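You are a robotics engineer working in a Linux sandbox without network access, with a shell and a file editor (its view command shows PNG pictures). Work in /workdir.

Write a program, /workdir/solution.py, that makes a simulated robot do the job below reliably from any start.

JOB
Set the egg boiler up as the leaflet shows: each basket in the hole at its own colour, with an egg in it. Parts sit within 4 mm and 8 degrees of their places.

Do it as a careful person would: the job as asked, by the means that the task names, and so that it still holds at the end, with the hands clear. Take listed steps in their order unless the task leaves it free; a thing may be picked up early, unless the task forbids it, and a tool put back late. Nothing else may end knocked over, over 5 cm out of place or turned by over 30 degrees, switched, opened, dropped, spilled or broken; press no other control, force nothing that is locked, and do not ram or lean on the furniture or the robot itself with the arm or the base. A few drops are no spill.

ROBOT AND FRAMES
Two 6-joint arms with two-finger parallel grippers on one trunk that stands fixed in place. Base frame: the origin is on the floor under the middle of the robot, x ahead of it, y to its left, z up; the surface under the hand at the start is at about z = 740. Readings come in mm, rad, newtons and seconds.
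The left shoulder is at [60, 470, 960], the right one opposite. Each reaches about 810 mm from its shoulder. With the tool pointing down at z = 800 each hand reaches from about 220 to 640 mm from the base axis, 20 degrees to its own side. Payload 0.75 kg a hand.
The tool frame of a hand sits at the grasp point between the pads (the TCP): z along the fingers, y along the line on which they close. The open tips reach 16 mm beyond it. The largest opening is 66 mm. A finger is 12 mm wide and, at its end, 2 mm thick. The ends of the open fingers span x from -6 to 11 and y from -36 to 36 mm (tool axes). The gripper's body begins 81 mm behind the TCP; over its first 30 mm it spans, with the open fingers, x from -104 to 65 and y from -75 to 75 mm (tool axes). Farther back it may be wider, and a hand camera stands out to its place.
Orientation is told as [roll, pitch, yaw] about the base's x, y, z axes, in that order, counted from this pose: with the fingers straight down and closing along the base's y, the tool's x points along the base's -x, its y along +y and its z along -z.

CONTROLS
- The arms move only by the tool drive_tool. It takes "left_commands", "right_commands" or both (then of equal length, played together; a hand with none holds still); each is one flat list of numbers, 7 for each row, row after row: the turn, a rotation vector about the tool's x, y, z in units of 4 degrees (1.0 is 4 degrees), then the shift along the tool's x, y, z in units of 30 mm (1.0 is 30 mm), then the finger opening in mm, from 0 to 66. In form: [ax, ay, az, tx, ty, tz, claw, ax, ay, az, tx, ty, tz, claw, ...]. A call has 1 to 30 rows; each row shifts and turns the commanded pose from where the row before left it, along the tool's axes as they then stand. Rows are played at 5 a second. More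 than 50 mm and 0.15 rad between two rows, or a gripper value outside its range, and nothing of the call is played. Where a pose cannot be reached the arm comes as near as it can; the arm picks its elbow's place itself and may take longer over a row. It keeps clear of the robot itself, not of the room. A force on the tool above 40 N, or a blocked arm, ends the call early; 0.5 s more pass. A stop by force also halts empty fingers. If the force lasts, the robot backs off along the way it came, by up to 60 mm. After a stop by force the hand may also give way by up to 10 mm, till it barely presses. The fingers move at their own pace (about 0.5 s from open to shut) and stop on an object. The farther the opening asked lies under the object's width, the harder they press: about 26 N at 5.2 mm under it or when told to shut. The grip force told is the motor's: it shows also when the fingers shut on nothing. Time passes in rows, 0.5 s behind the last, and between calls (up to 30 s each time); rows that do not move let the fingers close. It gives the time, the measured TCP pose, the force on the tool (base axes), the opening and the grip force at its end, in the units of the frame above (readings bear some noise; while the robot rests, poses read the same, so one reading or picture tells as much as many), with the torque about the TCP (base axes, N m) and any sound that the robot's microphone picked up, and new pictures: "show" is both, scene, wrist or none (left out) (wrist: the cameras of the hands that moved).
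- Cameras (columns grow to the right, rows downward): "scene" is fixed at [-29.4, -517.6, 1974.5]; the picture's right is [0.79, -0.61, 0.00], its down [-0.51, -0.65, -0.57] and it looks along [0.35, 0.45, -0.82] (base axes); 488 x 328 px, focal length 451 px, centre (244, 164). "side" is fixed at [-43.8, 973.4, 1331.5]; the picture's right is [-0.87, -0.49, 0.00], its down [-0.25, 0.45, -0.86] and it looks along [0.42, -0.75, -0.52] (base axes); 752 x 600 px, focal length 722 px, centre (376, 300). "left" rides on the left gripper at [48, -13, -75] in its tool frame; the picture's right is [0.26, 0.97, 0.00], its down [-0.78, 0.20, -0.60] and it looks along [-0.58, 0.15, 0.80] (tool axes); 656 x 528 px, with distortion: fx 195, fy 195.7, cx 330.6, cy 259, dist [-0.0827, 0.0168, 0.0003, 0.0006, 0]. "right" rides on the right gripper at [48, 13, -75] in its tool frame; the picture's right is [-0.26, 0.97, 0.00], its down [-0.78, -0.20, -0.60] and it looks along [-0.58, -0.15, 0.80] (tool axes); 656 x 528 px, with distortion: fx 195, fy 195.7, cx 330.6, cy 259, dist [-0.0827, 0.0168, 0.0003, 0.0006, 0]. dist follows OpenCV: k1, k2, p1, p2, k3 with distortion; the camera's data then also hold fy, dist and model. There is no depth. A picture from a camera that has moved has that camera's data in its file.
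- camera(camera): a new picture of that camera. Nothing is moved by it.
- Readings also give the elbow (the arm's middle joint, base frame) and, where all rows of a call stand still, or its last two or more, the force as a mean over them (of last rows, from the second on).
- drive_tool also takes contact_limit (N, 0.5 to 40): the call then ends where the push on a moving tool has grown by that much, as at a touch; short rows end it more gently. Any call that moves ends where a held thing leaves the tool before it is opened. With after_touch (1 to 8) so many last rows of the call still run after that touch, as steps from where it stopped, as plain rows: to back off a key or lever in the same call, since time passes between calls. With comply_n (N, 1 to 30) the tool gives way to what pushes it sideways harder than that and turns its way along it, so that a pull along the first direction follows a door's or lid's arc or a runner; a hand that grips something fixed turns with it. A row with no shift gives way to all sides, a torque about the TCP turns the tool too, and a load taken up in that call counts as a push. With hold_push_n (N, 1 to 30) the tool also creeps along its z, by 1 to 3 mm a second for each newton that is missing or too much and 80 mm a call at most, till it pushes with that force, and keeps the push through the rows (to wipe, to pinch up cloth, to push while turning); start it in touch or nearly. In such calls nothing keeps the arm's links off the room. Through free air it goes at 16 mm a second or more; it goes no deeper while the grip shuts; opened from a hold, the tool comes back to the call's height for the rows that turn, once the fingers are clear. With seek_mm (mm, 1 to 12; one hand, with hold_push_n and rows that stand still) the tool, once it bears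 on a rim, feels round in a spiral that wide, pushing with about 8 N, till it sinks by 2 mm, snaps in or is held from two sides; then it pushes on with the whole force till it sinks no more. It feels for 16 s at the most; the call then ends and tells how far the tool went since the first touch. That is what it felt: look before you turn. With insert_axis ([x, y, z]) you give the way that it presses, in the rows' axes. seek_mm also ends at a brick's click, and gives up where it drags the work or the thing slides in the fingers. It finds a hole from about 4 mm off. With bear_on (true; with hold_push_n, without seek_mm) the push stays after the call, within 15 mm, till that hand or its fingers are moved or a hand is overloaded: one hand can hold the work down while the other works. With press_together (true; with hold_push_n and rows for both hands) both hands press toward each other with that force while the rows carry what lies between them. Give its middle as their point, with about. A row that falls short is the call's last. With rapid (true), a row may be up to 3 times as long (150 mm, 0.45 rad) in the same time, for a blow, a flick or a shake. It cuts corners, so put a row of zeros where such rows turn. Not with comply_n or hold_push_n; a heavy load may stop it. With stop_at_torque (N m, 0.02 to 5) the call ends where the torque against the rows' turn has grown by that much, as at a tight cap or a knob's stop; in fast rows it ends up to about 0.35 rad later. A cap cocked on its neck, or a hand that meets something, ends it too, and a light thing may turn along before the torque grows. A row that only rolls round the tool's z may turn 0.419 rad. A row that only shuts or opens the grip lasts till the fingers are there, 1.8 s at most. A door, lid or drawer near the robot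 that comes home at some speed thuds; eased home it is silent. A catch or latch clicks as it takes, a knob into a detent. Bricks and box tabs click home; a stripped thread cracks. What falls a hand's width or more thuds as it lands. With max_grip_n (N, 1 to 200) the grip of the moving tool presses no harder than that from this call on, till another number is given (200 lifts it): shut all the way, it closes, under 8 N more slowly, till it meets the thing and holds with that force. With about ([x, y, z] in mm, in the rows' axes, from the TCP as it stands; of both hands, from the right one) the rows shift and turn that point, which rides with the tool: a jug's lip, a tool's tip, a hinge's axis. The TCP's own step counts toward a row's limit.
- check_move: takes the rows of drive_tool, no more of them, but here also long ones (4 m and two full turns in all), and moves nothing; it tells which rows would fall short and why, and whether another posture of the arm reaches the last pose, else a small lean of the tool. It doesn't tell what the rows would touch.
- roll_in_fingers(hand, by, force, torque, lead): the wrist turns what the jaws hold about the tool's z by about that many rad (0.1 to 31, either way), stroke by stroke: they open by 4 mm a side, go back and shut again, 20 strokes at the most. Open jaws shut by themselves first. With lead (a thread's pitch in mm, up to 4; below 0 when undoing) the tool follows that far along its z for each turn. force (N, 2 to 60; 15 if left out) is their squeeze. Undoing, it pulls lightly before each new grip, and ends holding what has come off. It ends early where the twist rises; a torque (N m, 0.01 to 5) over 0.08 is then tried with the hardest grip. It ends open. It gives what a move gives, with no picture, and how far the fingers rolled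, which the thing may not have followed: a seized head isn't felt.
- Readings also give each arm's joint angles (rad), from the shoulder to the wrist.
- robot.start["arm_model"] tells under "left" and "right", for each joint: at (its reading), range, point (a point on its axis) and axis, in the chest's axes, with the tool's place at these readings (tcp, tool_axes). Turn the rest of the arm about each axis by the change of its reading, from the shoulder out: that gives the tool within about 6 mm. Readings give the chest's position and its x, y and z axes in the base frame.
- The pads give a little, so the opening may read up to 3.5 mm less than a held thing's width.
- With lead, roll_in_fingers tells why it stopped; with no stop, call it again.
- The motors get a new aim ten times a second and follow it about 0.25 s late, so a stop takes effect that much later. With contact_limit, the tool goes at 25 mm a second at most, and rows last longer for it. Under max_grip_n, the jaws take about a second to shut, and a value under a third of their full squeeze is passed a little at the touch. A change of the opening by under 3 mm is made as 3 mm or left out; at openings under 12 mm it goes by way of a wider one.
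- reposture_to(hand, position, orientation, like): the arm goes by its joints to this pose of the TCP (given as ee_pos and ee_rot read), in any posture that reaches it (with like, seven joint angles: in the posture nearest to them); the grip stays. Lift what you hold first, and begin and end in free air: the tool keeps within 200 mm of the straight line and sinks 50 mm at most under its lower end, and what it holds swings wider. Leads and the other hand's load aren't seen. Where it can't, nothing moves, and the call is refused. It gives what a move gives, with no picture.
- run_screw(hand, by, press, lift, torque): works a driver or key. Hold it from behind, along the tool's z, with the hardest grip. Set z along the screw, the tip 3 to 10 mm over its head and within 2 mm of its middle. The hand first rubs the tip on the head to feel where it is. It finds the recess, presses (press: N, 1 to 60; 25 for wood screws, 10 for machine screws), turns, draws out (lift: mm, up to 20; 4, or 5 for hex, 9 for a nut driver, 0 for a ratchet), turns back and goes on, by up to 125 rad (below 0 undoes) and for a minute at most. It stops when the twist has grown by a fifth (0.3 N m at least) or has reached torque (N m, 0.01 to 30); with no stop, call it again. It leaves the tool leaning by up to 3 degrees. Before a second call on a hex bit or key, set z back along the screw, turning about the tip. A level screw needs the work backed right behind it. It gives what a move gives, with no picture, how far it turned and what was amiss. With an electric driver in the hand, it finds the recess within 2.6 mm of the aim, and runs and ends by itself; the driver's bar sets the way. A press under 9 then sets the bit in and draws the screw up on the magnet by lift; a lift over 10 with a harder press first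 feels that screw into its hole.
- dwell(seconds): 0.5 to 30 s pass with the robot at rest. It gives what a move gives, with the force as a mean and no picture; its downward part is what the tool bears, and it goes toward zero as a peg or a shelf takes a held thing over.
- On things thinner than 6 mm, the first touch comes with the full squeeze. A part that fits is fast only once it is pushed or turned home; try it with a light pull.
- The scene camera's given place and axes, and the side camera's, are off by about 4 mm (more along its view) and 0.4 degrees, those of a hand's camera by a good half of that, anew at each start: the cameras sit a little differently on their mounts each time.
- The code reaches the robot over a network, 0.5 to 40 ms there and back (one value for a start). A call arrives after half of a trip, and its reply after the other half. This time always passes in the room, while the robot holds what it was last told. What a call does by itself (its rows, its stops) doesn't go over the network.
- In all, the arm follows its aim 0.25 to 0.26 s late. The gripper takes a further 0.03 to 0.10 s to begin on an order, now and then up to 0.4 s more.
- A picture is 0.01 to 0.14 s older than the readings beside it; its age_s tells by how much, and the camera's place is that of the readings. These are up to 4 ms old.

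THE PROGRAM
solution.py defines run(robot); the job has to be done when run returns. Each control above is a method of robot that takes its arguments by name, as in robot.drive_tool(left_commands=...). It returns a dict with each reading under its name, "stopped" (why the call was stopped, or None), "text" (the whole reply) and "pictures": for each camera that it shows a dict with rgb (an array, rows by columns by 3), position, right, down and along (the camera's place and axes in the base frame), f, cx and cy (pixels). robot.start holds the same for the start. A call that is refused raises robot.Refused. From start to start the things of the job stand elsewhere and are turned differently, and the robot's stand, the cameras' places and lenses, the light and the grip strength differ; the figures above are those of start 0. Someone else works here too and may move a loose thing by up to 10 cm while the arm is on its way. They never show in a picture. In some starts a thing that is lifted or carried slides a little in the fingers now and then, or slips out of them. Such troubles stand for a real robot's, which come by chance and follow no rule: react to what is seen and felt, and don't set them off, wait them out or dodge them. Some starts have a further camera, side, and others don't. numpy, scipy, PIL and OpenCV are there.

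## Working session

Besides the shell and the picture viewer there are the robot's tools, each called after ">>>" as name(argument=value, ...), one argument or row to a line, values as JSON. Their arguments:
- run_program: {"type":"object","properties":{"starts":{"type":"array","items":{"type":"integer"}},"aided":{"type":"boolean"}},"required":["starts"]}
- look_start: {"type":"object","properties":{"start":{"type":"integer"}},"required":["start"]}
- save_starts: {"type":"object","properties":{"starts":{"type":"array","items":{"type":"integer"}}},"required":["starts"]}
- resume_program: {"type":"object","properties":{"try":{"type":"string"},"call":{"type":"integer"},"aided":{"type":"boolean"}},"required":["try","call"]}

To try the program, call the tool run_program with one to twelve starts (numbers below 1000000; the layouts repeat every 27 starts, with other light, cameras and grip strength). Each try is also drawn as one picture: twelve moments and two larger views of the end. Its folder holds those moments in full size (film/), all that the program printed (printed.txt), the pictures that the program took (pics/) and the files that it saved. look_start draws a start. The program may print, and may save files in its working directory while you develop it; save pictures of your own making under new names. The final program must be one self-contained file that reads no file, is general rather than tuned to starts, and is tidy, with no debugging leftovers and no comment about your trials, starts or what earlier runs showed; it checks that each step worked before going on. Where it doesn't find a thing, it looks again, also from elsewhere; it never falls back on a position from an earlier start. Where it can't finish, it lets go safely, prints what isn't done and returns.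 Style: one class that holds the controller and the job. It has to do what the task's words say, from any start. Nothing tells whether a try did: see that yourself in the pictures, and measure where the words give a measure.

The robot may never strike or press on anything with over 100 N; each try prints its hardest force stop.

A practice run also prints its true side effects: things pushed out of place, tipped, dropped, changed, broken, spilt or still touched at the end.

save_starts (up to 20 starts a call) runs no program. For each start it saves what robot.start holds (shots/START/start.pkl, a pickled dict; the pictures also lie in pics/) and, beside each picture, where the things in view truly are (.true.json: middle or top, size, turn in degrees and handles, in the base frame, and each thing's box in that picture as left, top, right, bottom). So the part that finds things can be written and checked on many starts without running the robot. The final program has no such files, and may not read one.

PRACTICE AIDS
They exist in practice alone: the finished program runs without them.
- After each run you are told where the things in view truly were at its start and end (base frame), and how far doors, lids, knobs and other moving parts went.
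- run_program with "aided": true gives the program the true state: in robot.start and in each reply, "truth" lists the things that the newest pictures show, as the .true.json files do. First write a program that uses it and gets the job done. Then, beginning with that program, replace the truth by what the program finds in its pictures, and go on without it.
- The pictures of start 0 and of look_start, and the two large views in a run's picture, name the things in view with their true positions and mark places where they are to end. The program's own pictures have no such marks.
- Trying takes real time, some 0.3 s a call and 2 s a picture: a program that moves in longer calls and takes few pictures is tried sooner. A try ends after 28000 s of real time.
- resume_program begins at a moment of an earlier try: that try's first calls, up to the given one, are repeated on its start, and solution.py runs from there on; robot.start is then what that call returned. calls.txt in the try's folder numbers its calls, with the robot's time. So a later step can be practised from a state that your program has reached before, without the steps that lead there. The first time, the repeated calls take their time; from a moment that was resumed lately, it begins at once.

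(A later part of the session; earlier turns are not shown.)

View /workdir/v/end025_0.png

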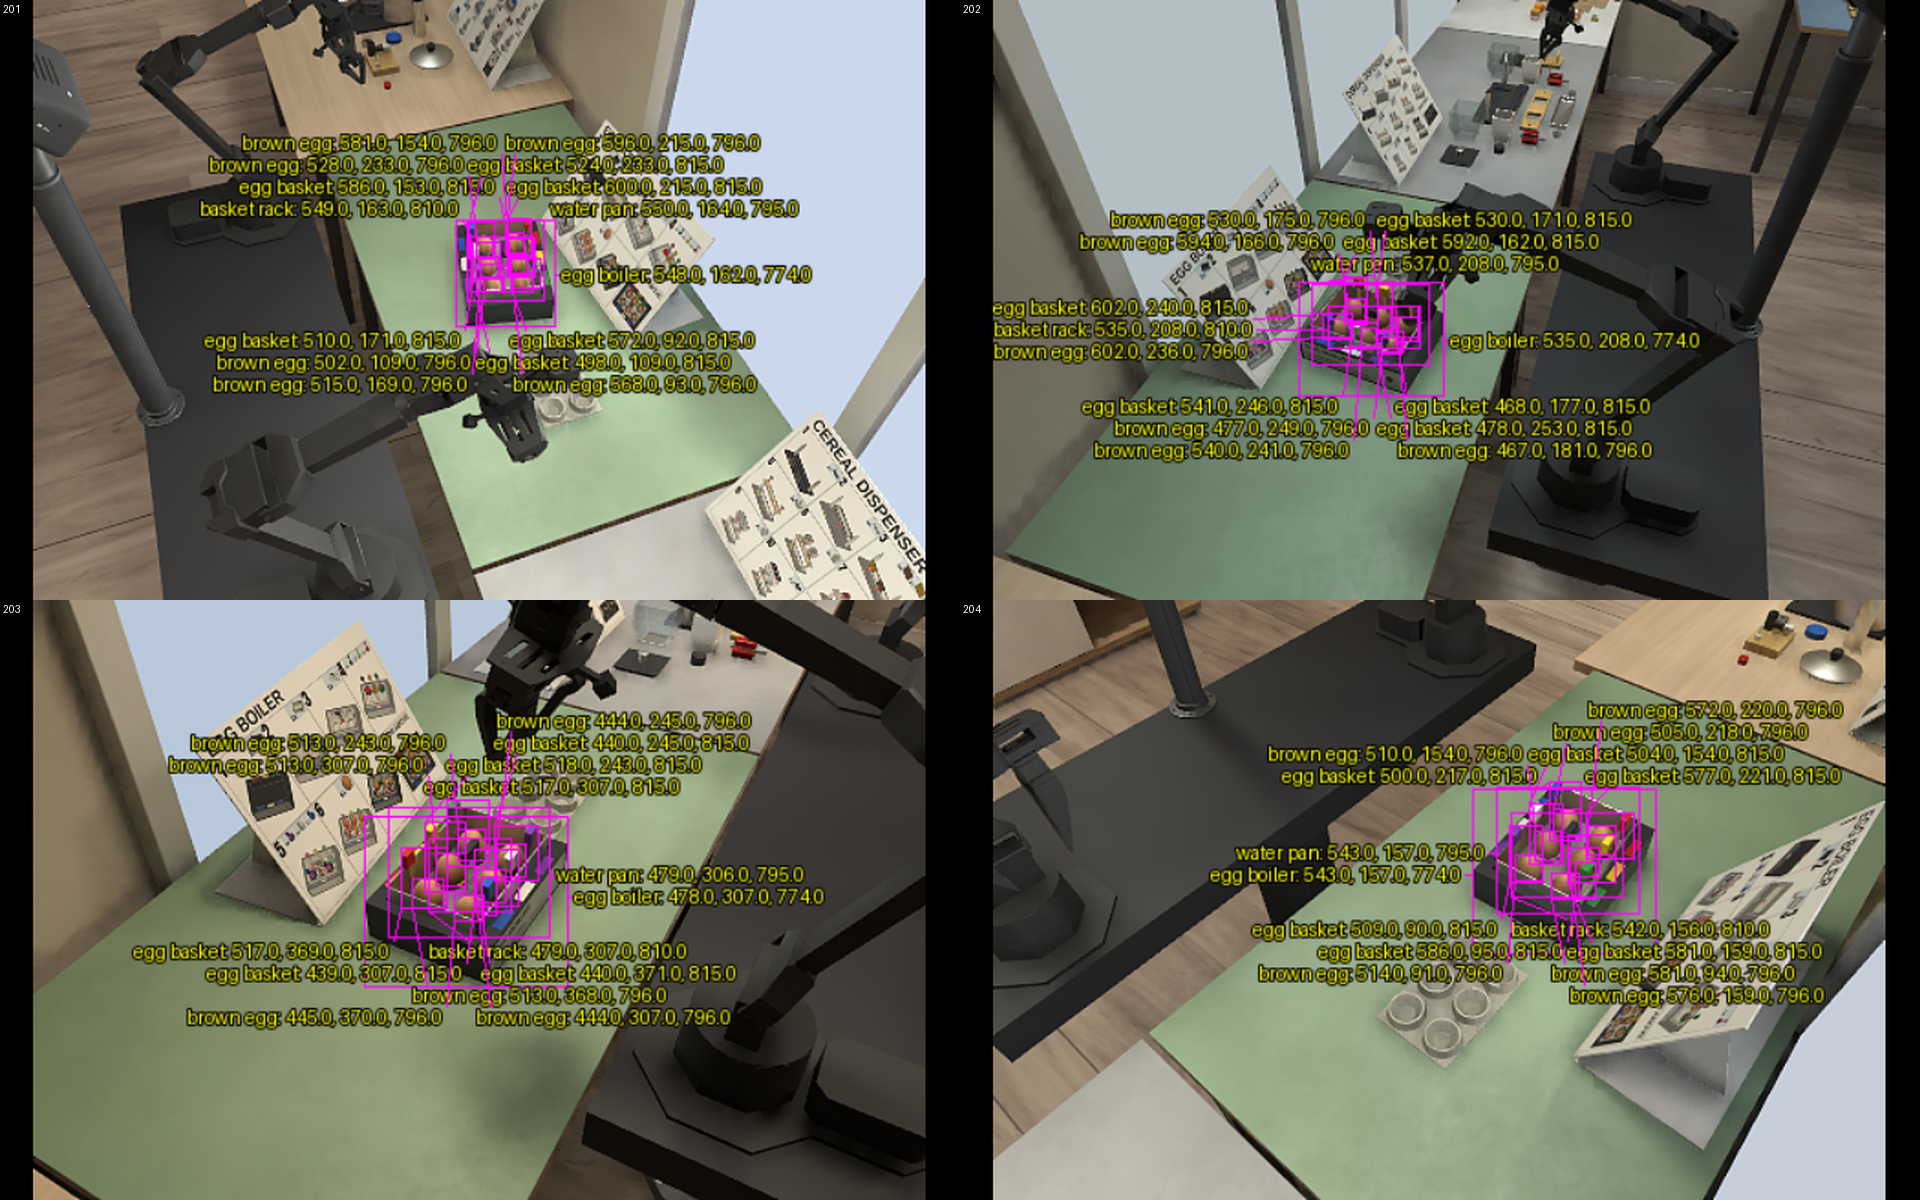

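View /workdir/v/end025_1.png

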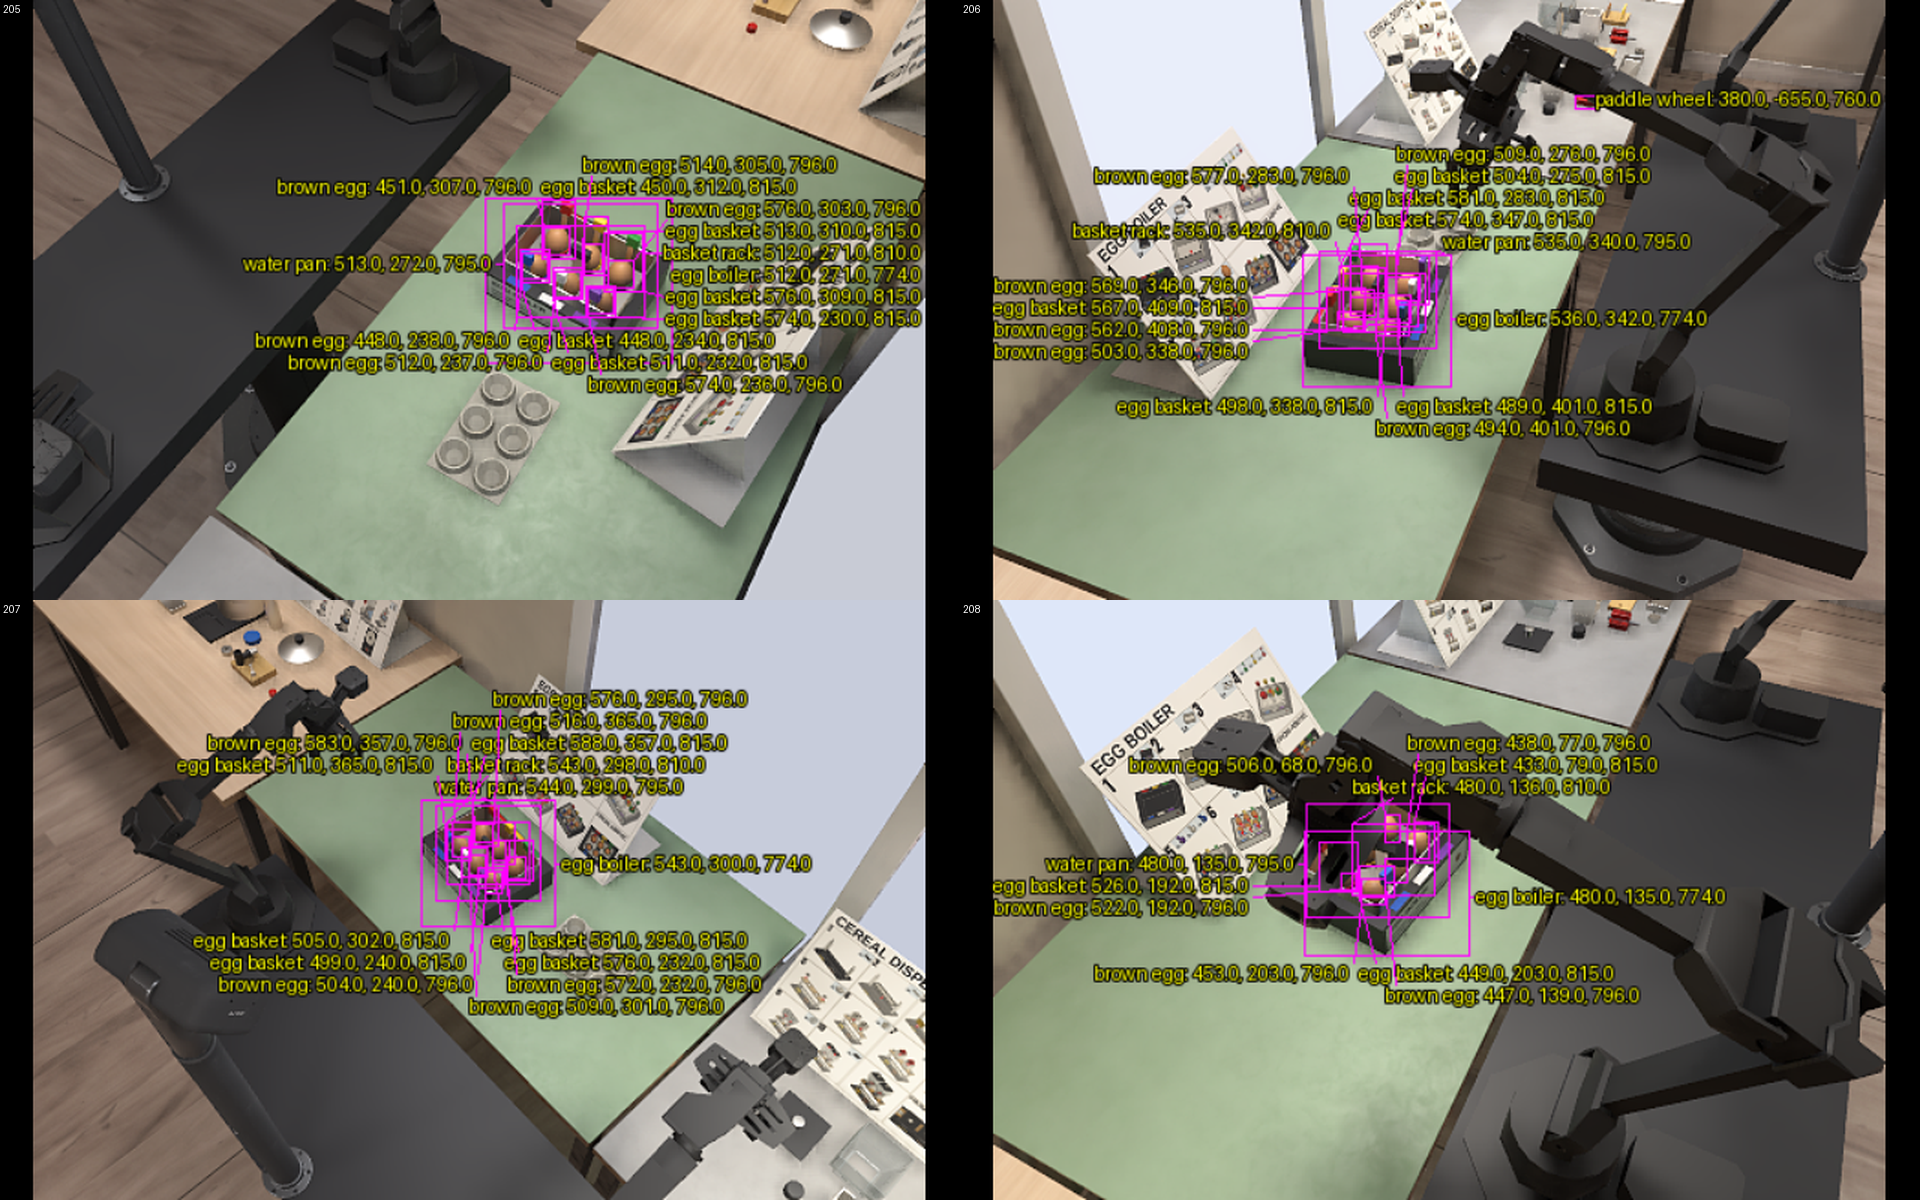

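View /workdir/v/end025_2.png

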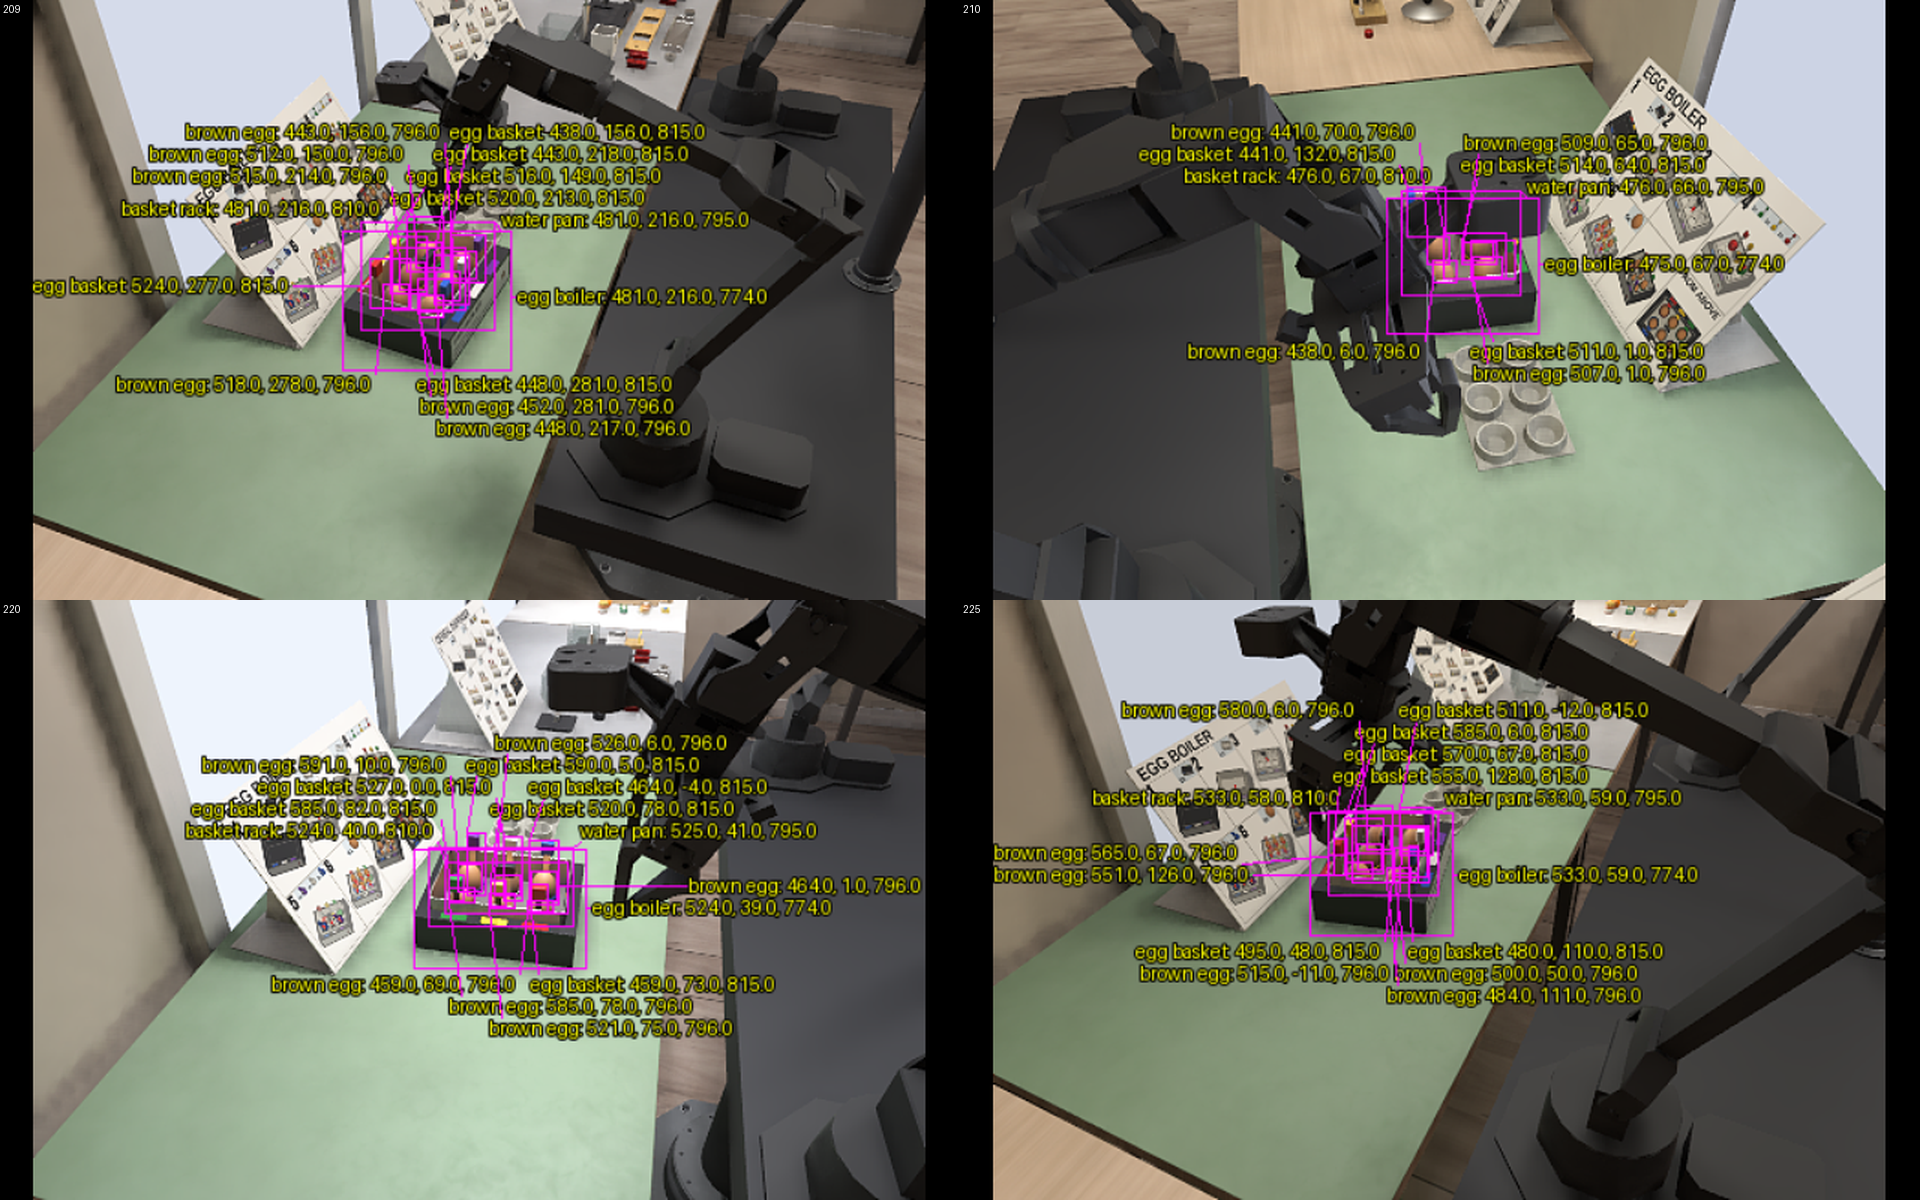

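```bash
cd /workdir && python - <<'E'
import numpy as np
D='''201;548 162 -103;550 164,549 163;524 233,586 153,600 215,510 171,572 92,498 109;581 154,596 215,528 233,502 109,515 169,568 93
202;535 208 173;537 208,535 208;530 171,592 162,602 240,541 246,468 177,478 253;530 175,594 166,602 236,477 249,540 241,467 181
203;478 307 -90;479 306,479 307;440 245,518 243,517 307,517 369,439 307,440 371;444 245,513 243,513 307,513 368,445 370,444 307
204;543 157 -87;543 157,542 156;504 154,500 217,577 221,509 90,586 95,581 159;572 220,505 218,510 154,514 91,581 94,576 159
205;512 271 -2;513 272,512 271;450 312,513 310,576 309,574 230,448 234,511 232;514 305,451 307,576 303,448 238,512 237,574 236
206;536 342 -84;535 340,535 342;504 275,581 283,574 347,567 409,498 338,489 401;509 276,577 283,569 346,562 408,503 338,494 401
207;543 300 -95;544 299,543 298;588 357,511 365,505 302,581 295,499 240,576 232;576 295,516 365,583 357,504 240,572 232,509 301
208;480 135 -98;480 135,480 136;433 79,526 192,449 203;438 77,506 68,522 192,453 203,447 139
209;481 216 -94;481 216,481 216;438 156,443 218,516 149,520 213,524 277,448 281;443 156,512 150,515 214,518 278,452 281,448 217
210;475 67 -93;476 66,476 67;441 132,514 64,511 1;441 70,509 65,438 6,507 1
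220;524 39 4;525 41,524 40;590 5,527 0,464 -4,585 82,520 78,459 73;526 6,591 10,464 1,459 69,585 78,521 75
225;533 59 -76;533 59,533 58;511 -12,585 6,570 67,555 128,495 48,480 110;580 6,565 67,551 126,515 -11,500 50,484 111'''
S=np.array([(-1,1),(0,1),(1,1),(-1,-1),(0,-1),(1,-1)])
for l in D.split('\n'):
    s,b,*g=l.split(';');b=np.array(b.split(),float);a=np.radians(b[2]);R=np.array([[np.cos(a),np.sin(a)],[-np.sin(a),np.cos(a)]])
    g=[(np.array([p.split() for p in x.split(',')],float)-b[:2])@R.T for x in g]
    print(s,['%.1f'%np.linalg.norm(q[:,None]-S*m,axis=2).min(1).max() for q,m in zip(g,((0,0),(63,39),(63,34)))])
E
cmp solution.py runs/026_start223/solution.py && cmp solution.py runs/025_start201/solution.py && echo "final = tested"; grep -nE "open\(|imwrite|pickle|truth|np\.load|np\.save" solution.py; grep -c "^class " solution.py
```

```text
201 ['2.8', '2.2', '2.2']
202 ['2.0', '1.7', '2.0']
203 ['1.4', '1.4', '2.2']
204 ['1.4', '2.6', '2.4']
205 ['1.4', '1.3', '1.2']
206 ['2.2', '1.7', '1.6']
207 ['2.0', '2.5', '2.9']
208 ['1.0', '1.4', '2.3']
209 ['0.0', '1.6', '2.0']
210 ['1.4', '1.7', '1.9']
220 ['2.2', '1.3', '2.2']
225 ['1.0', '1.7', '2.4']
final = tested
1
```

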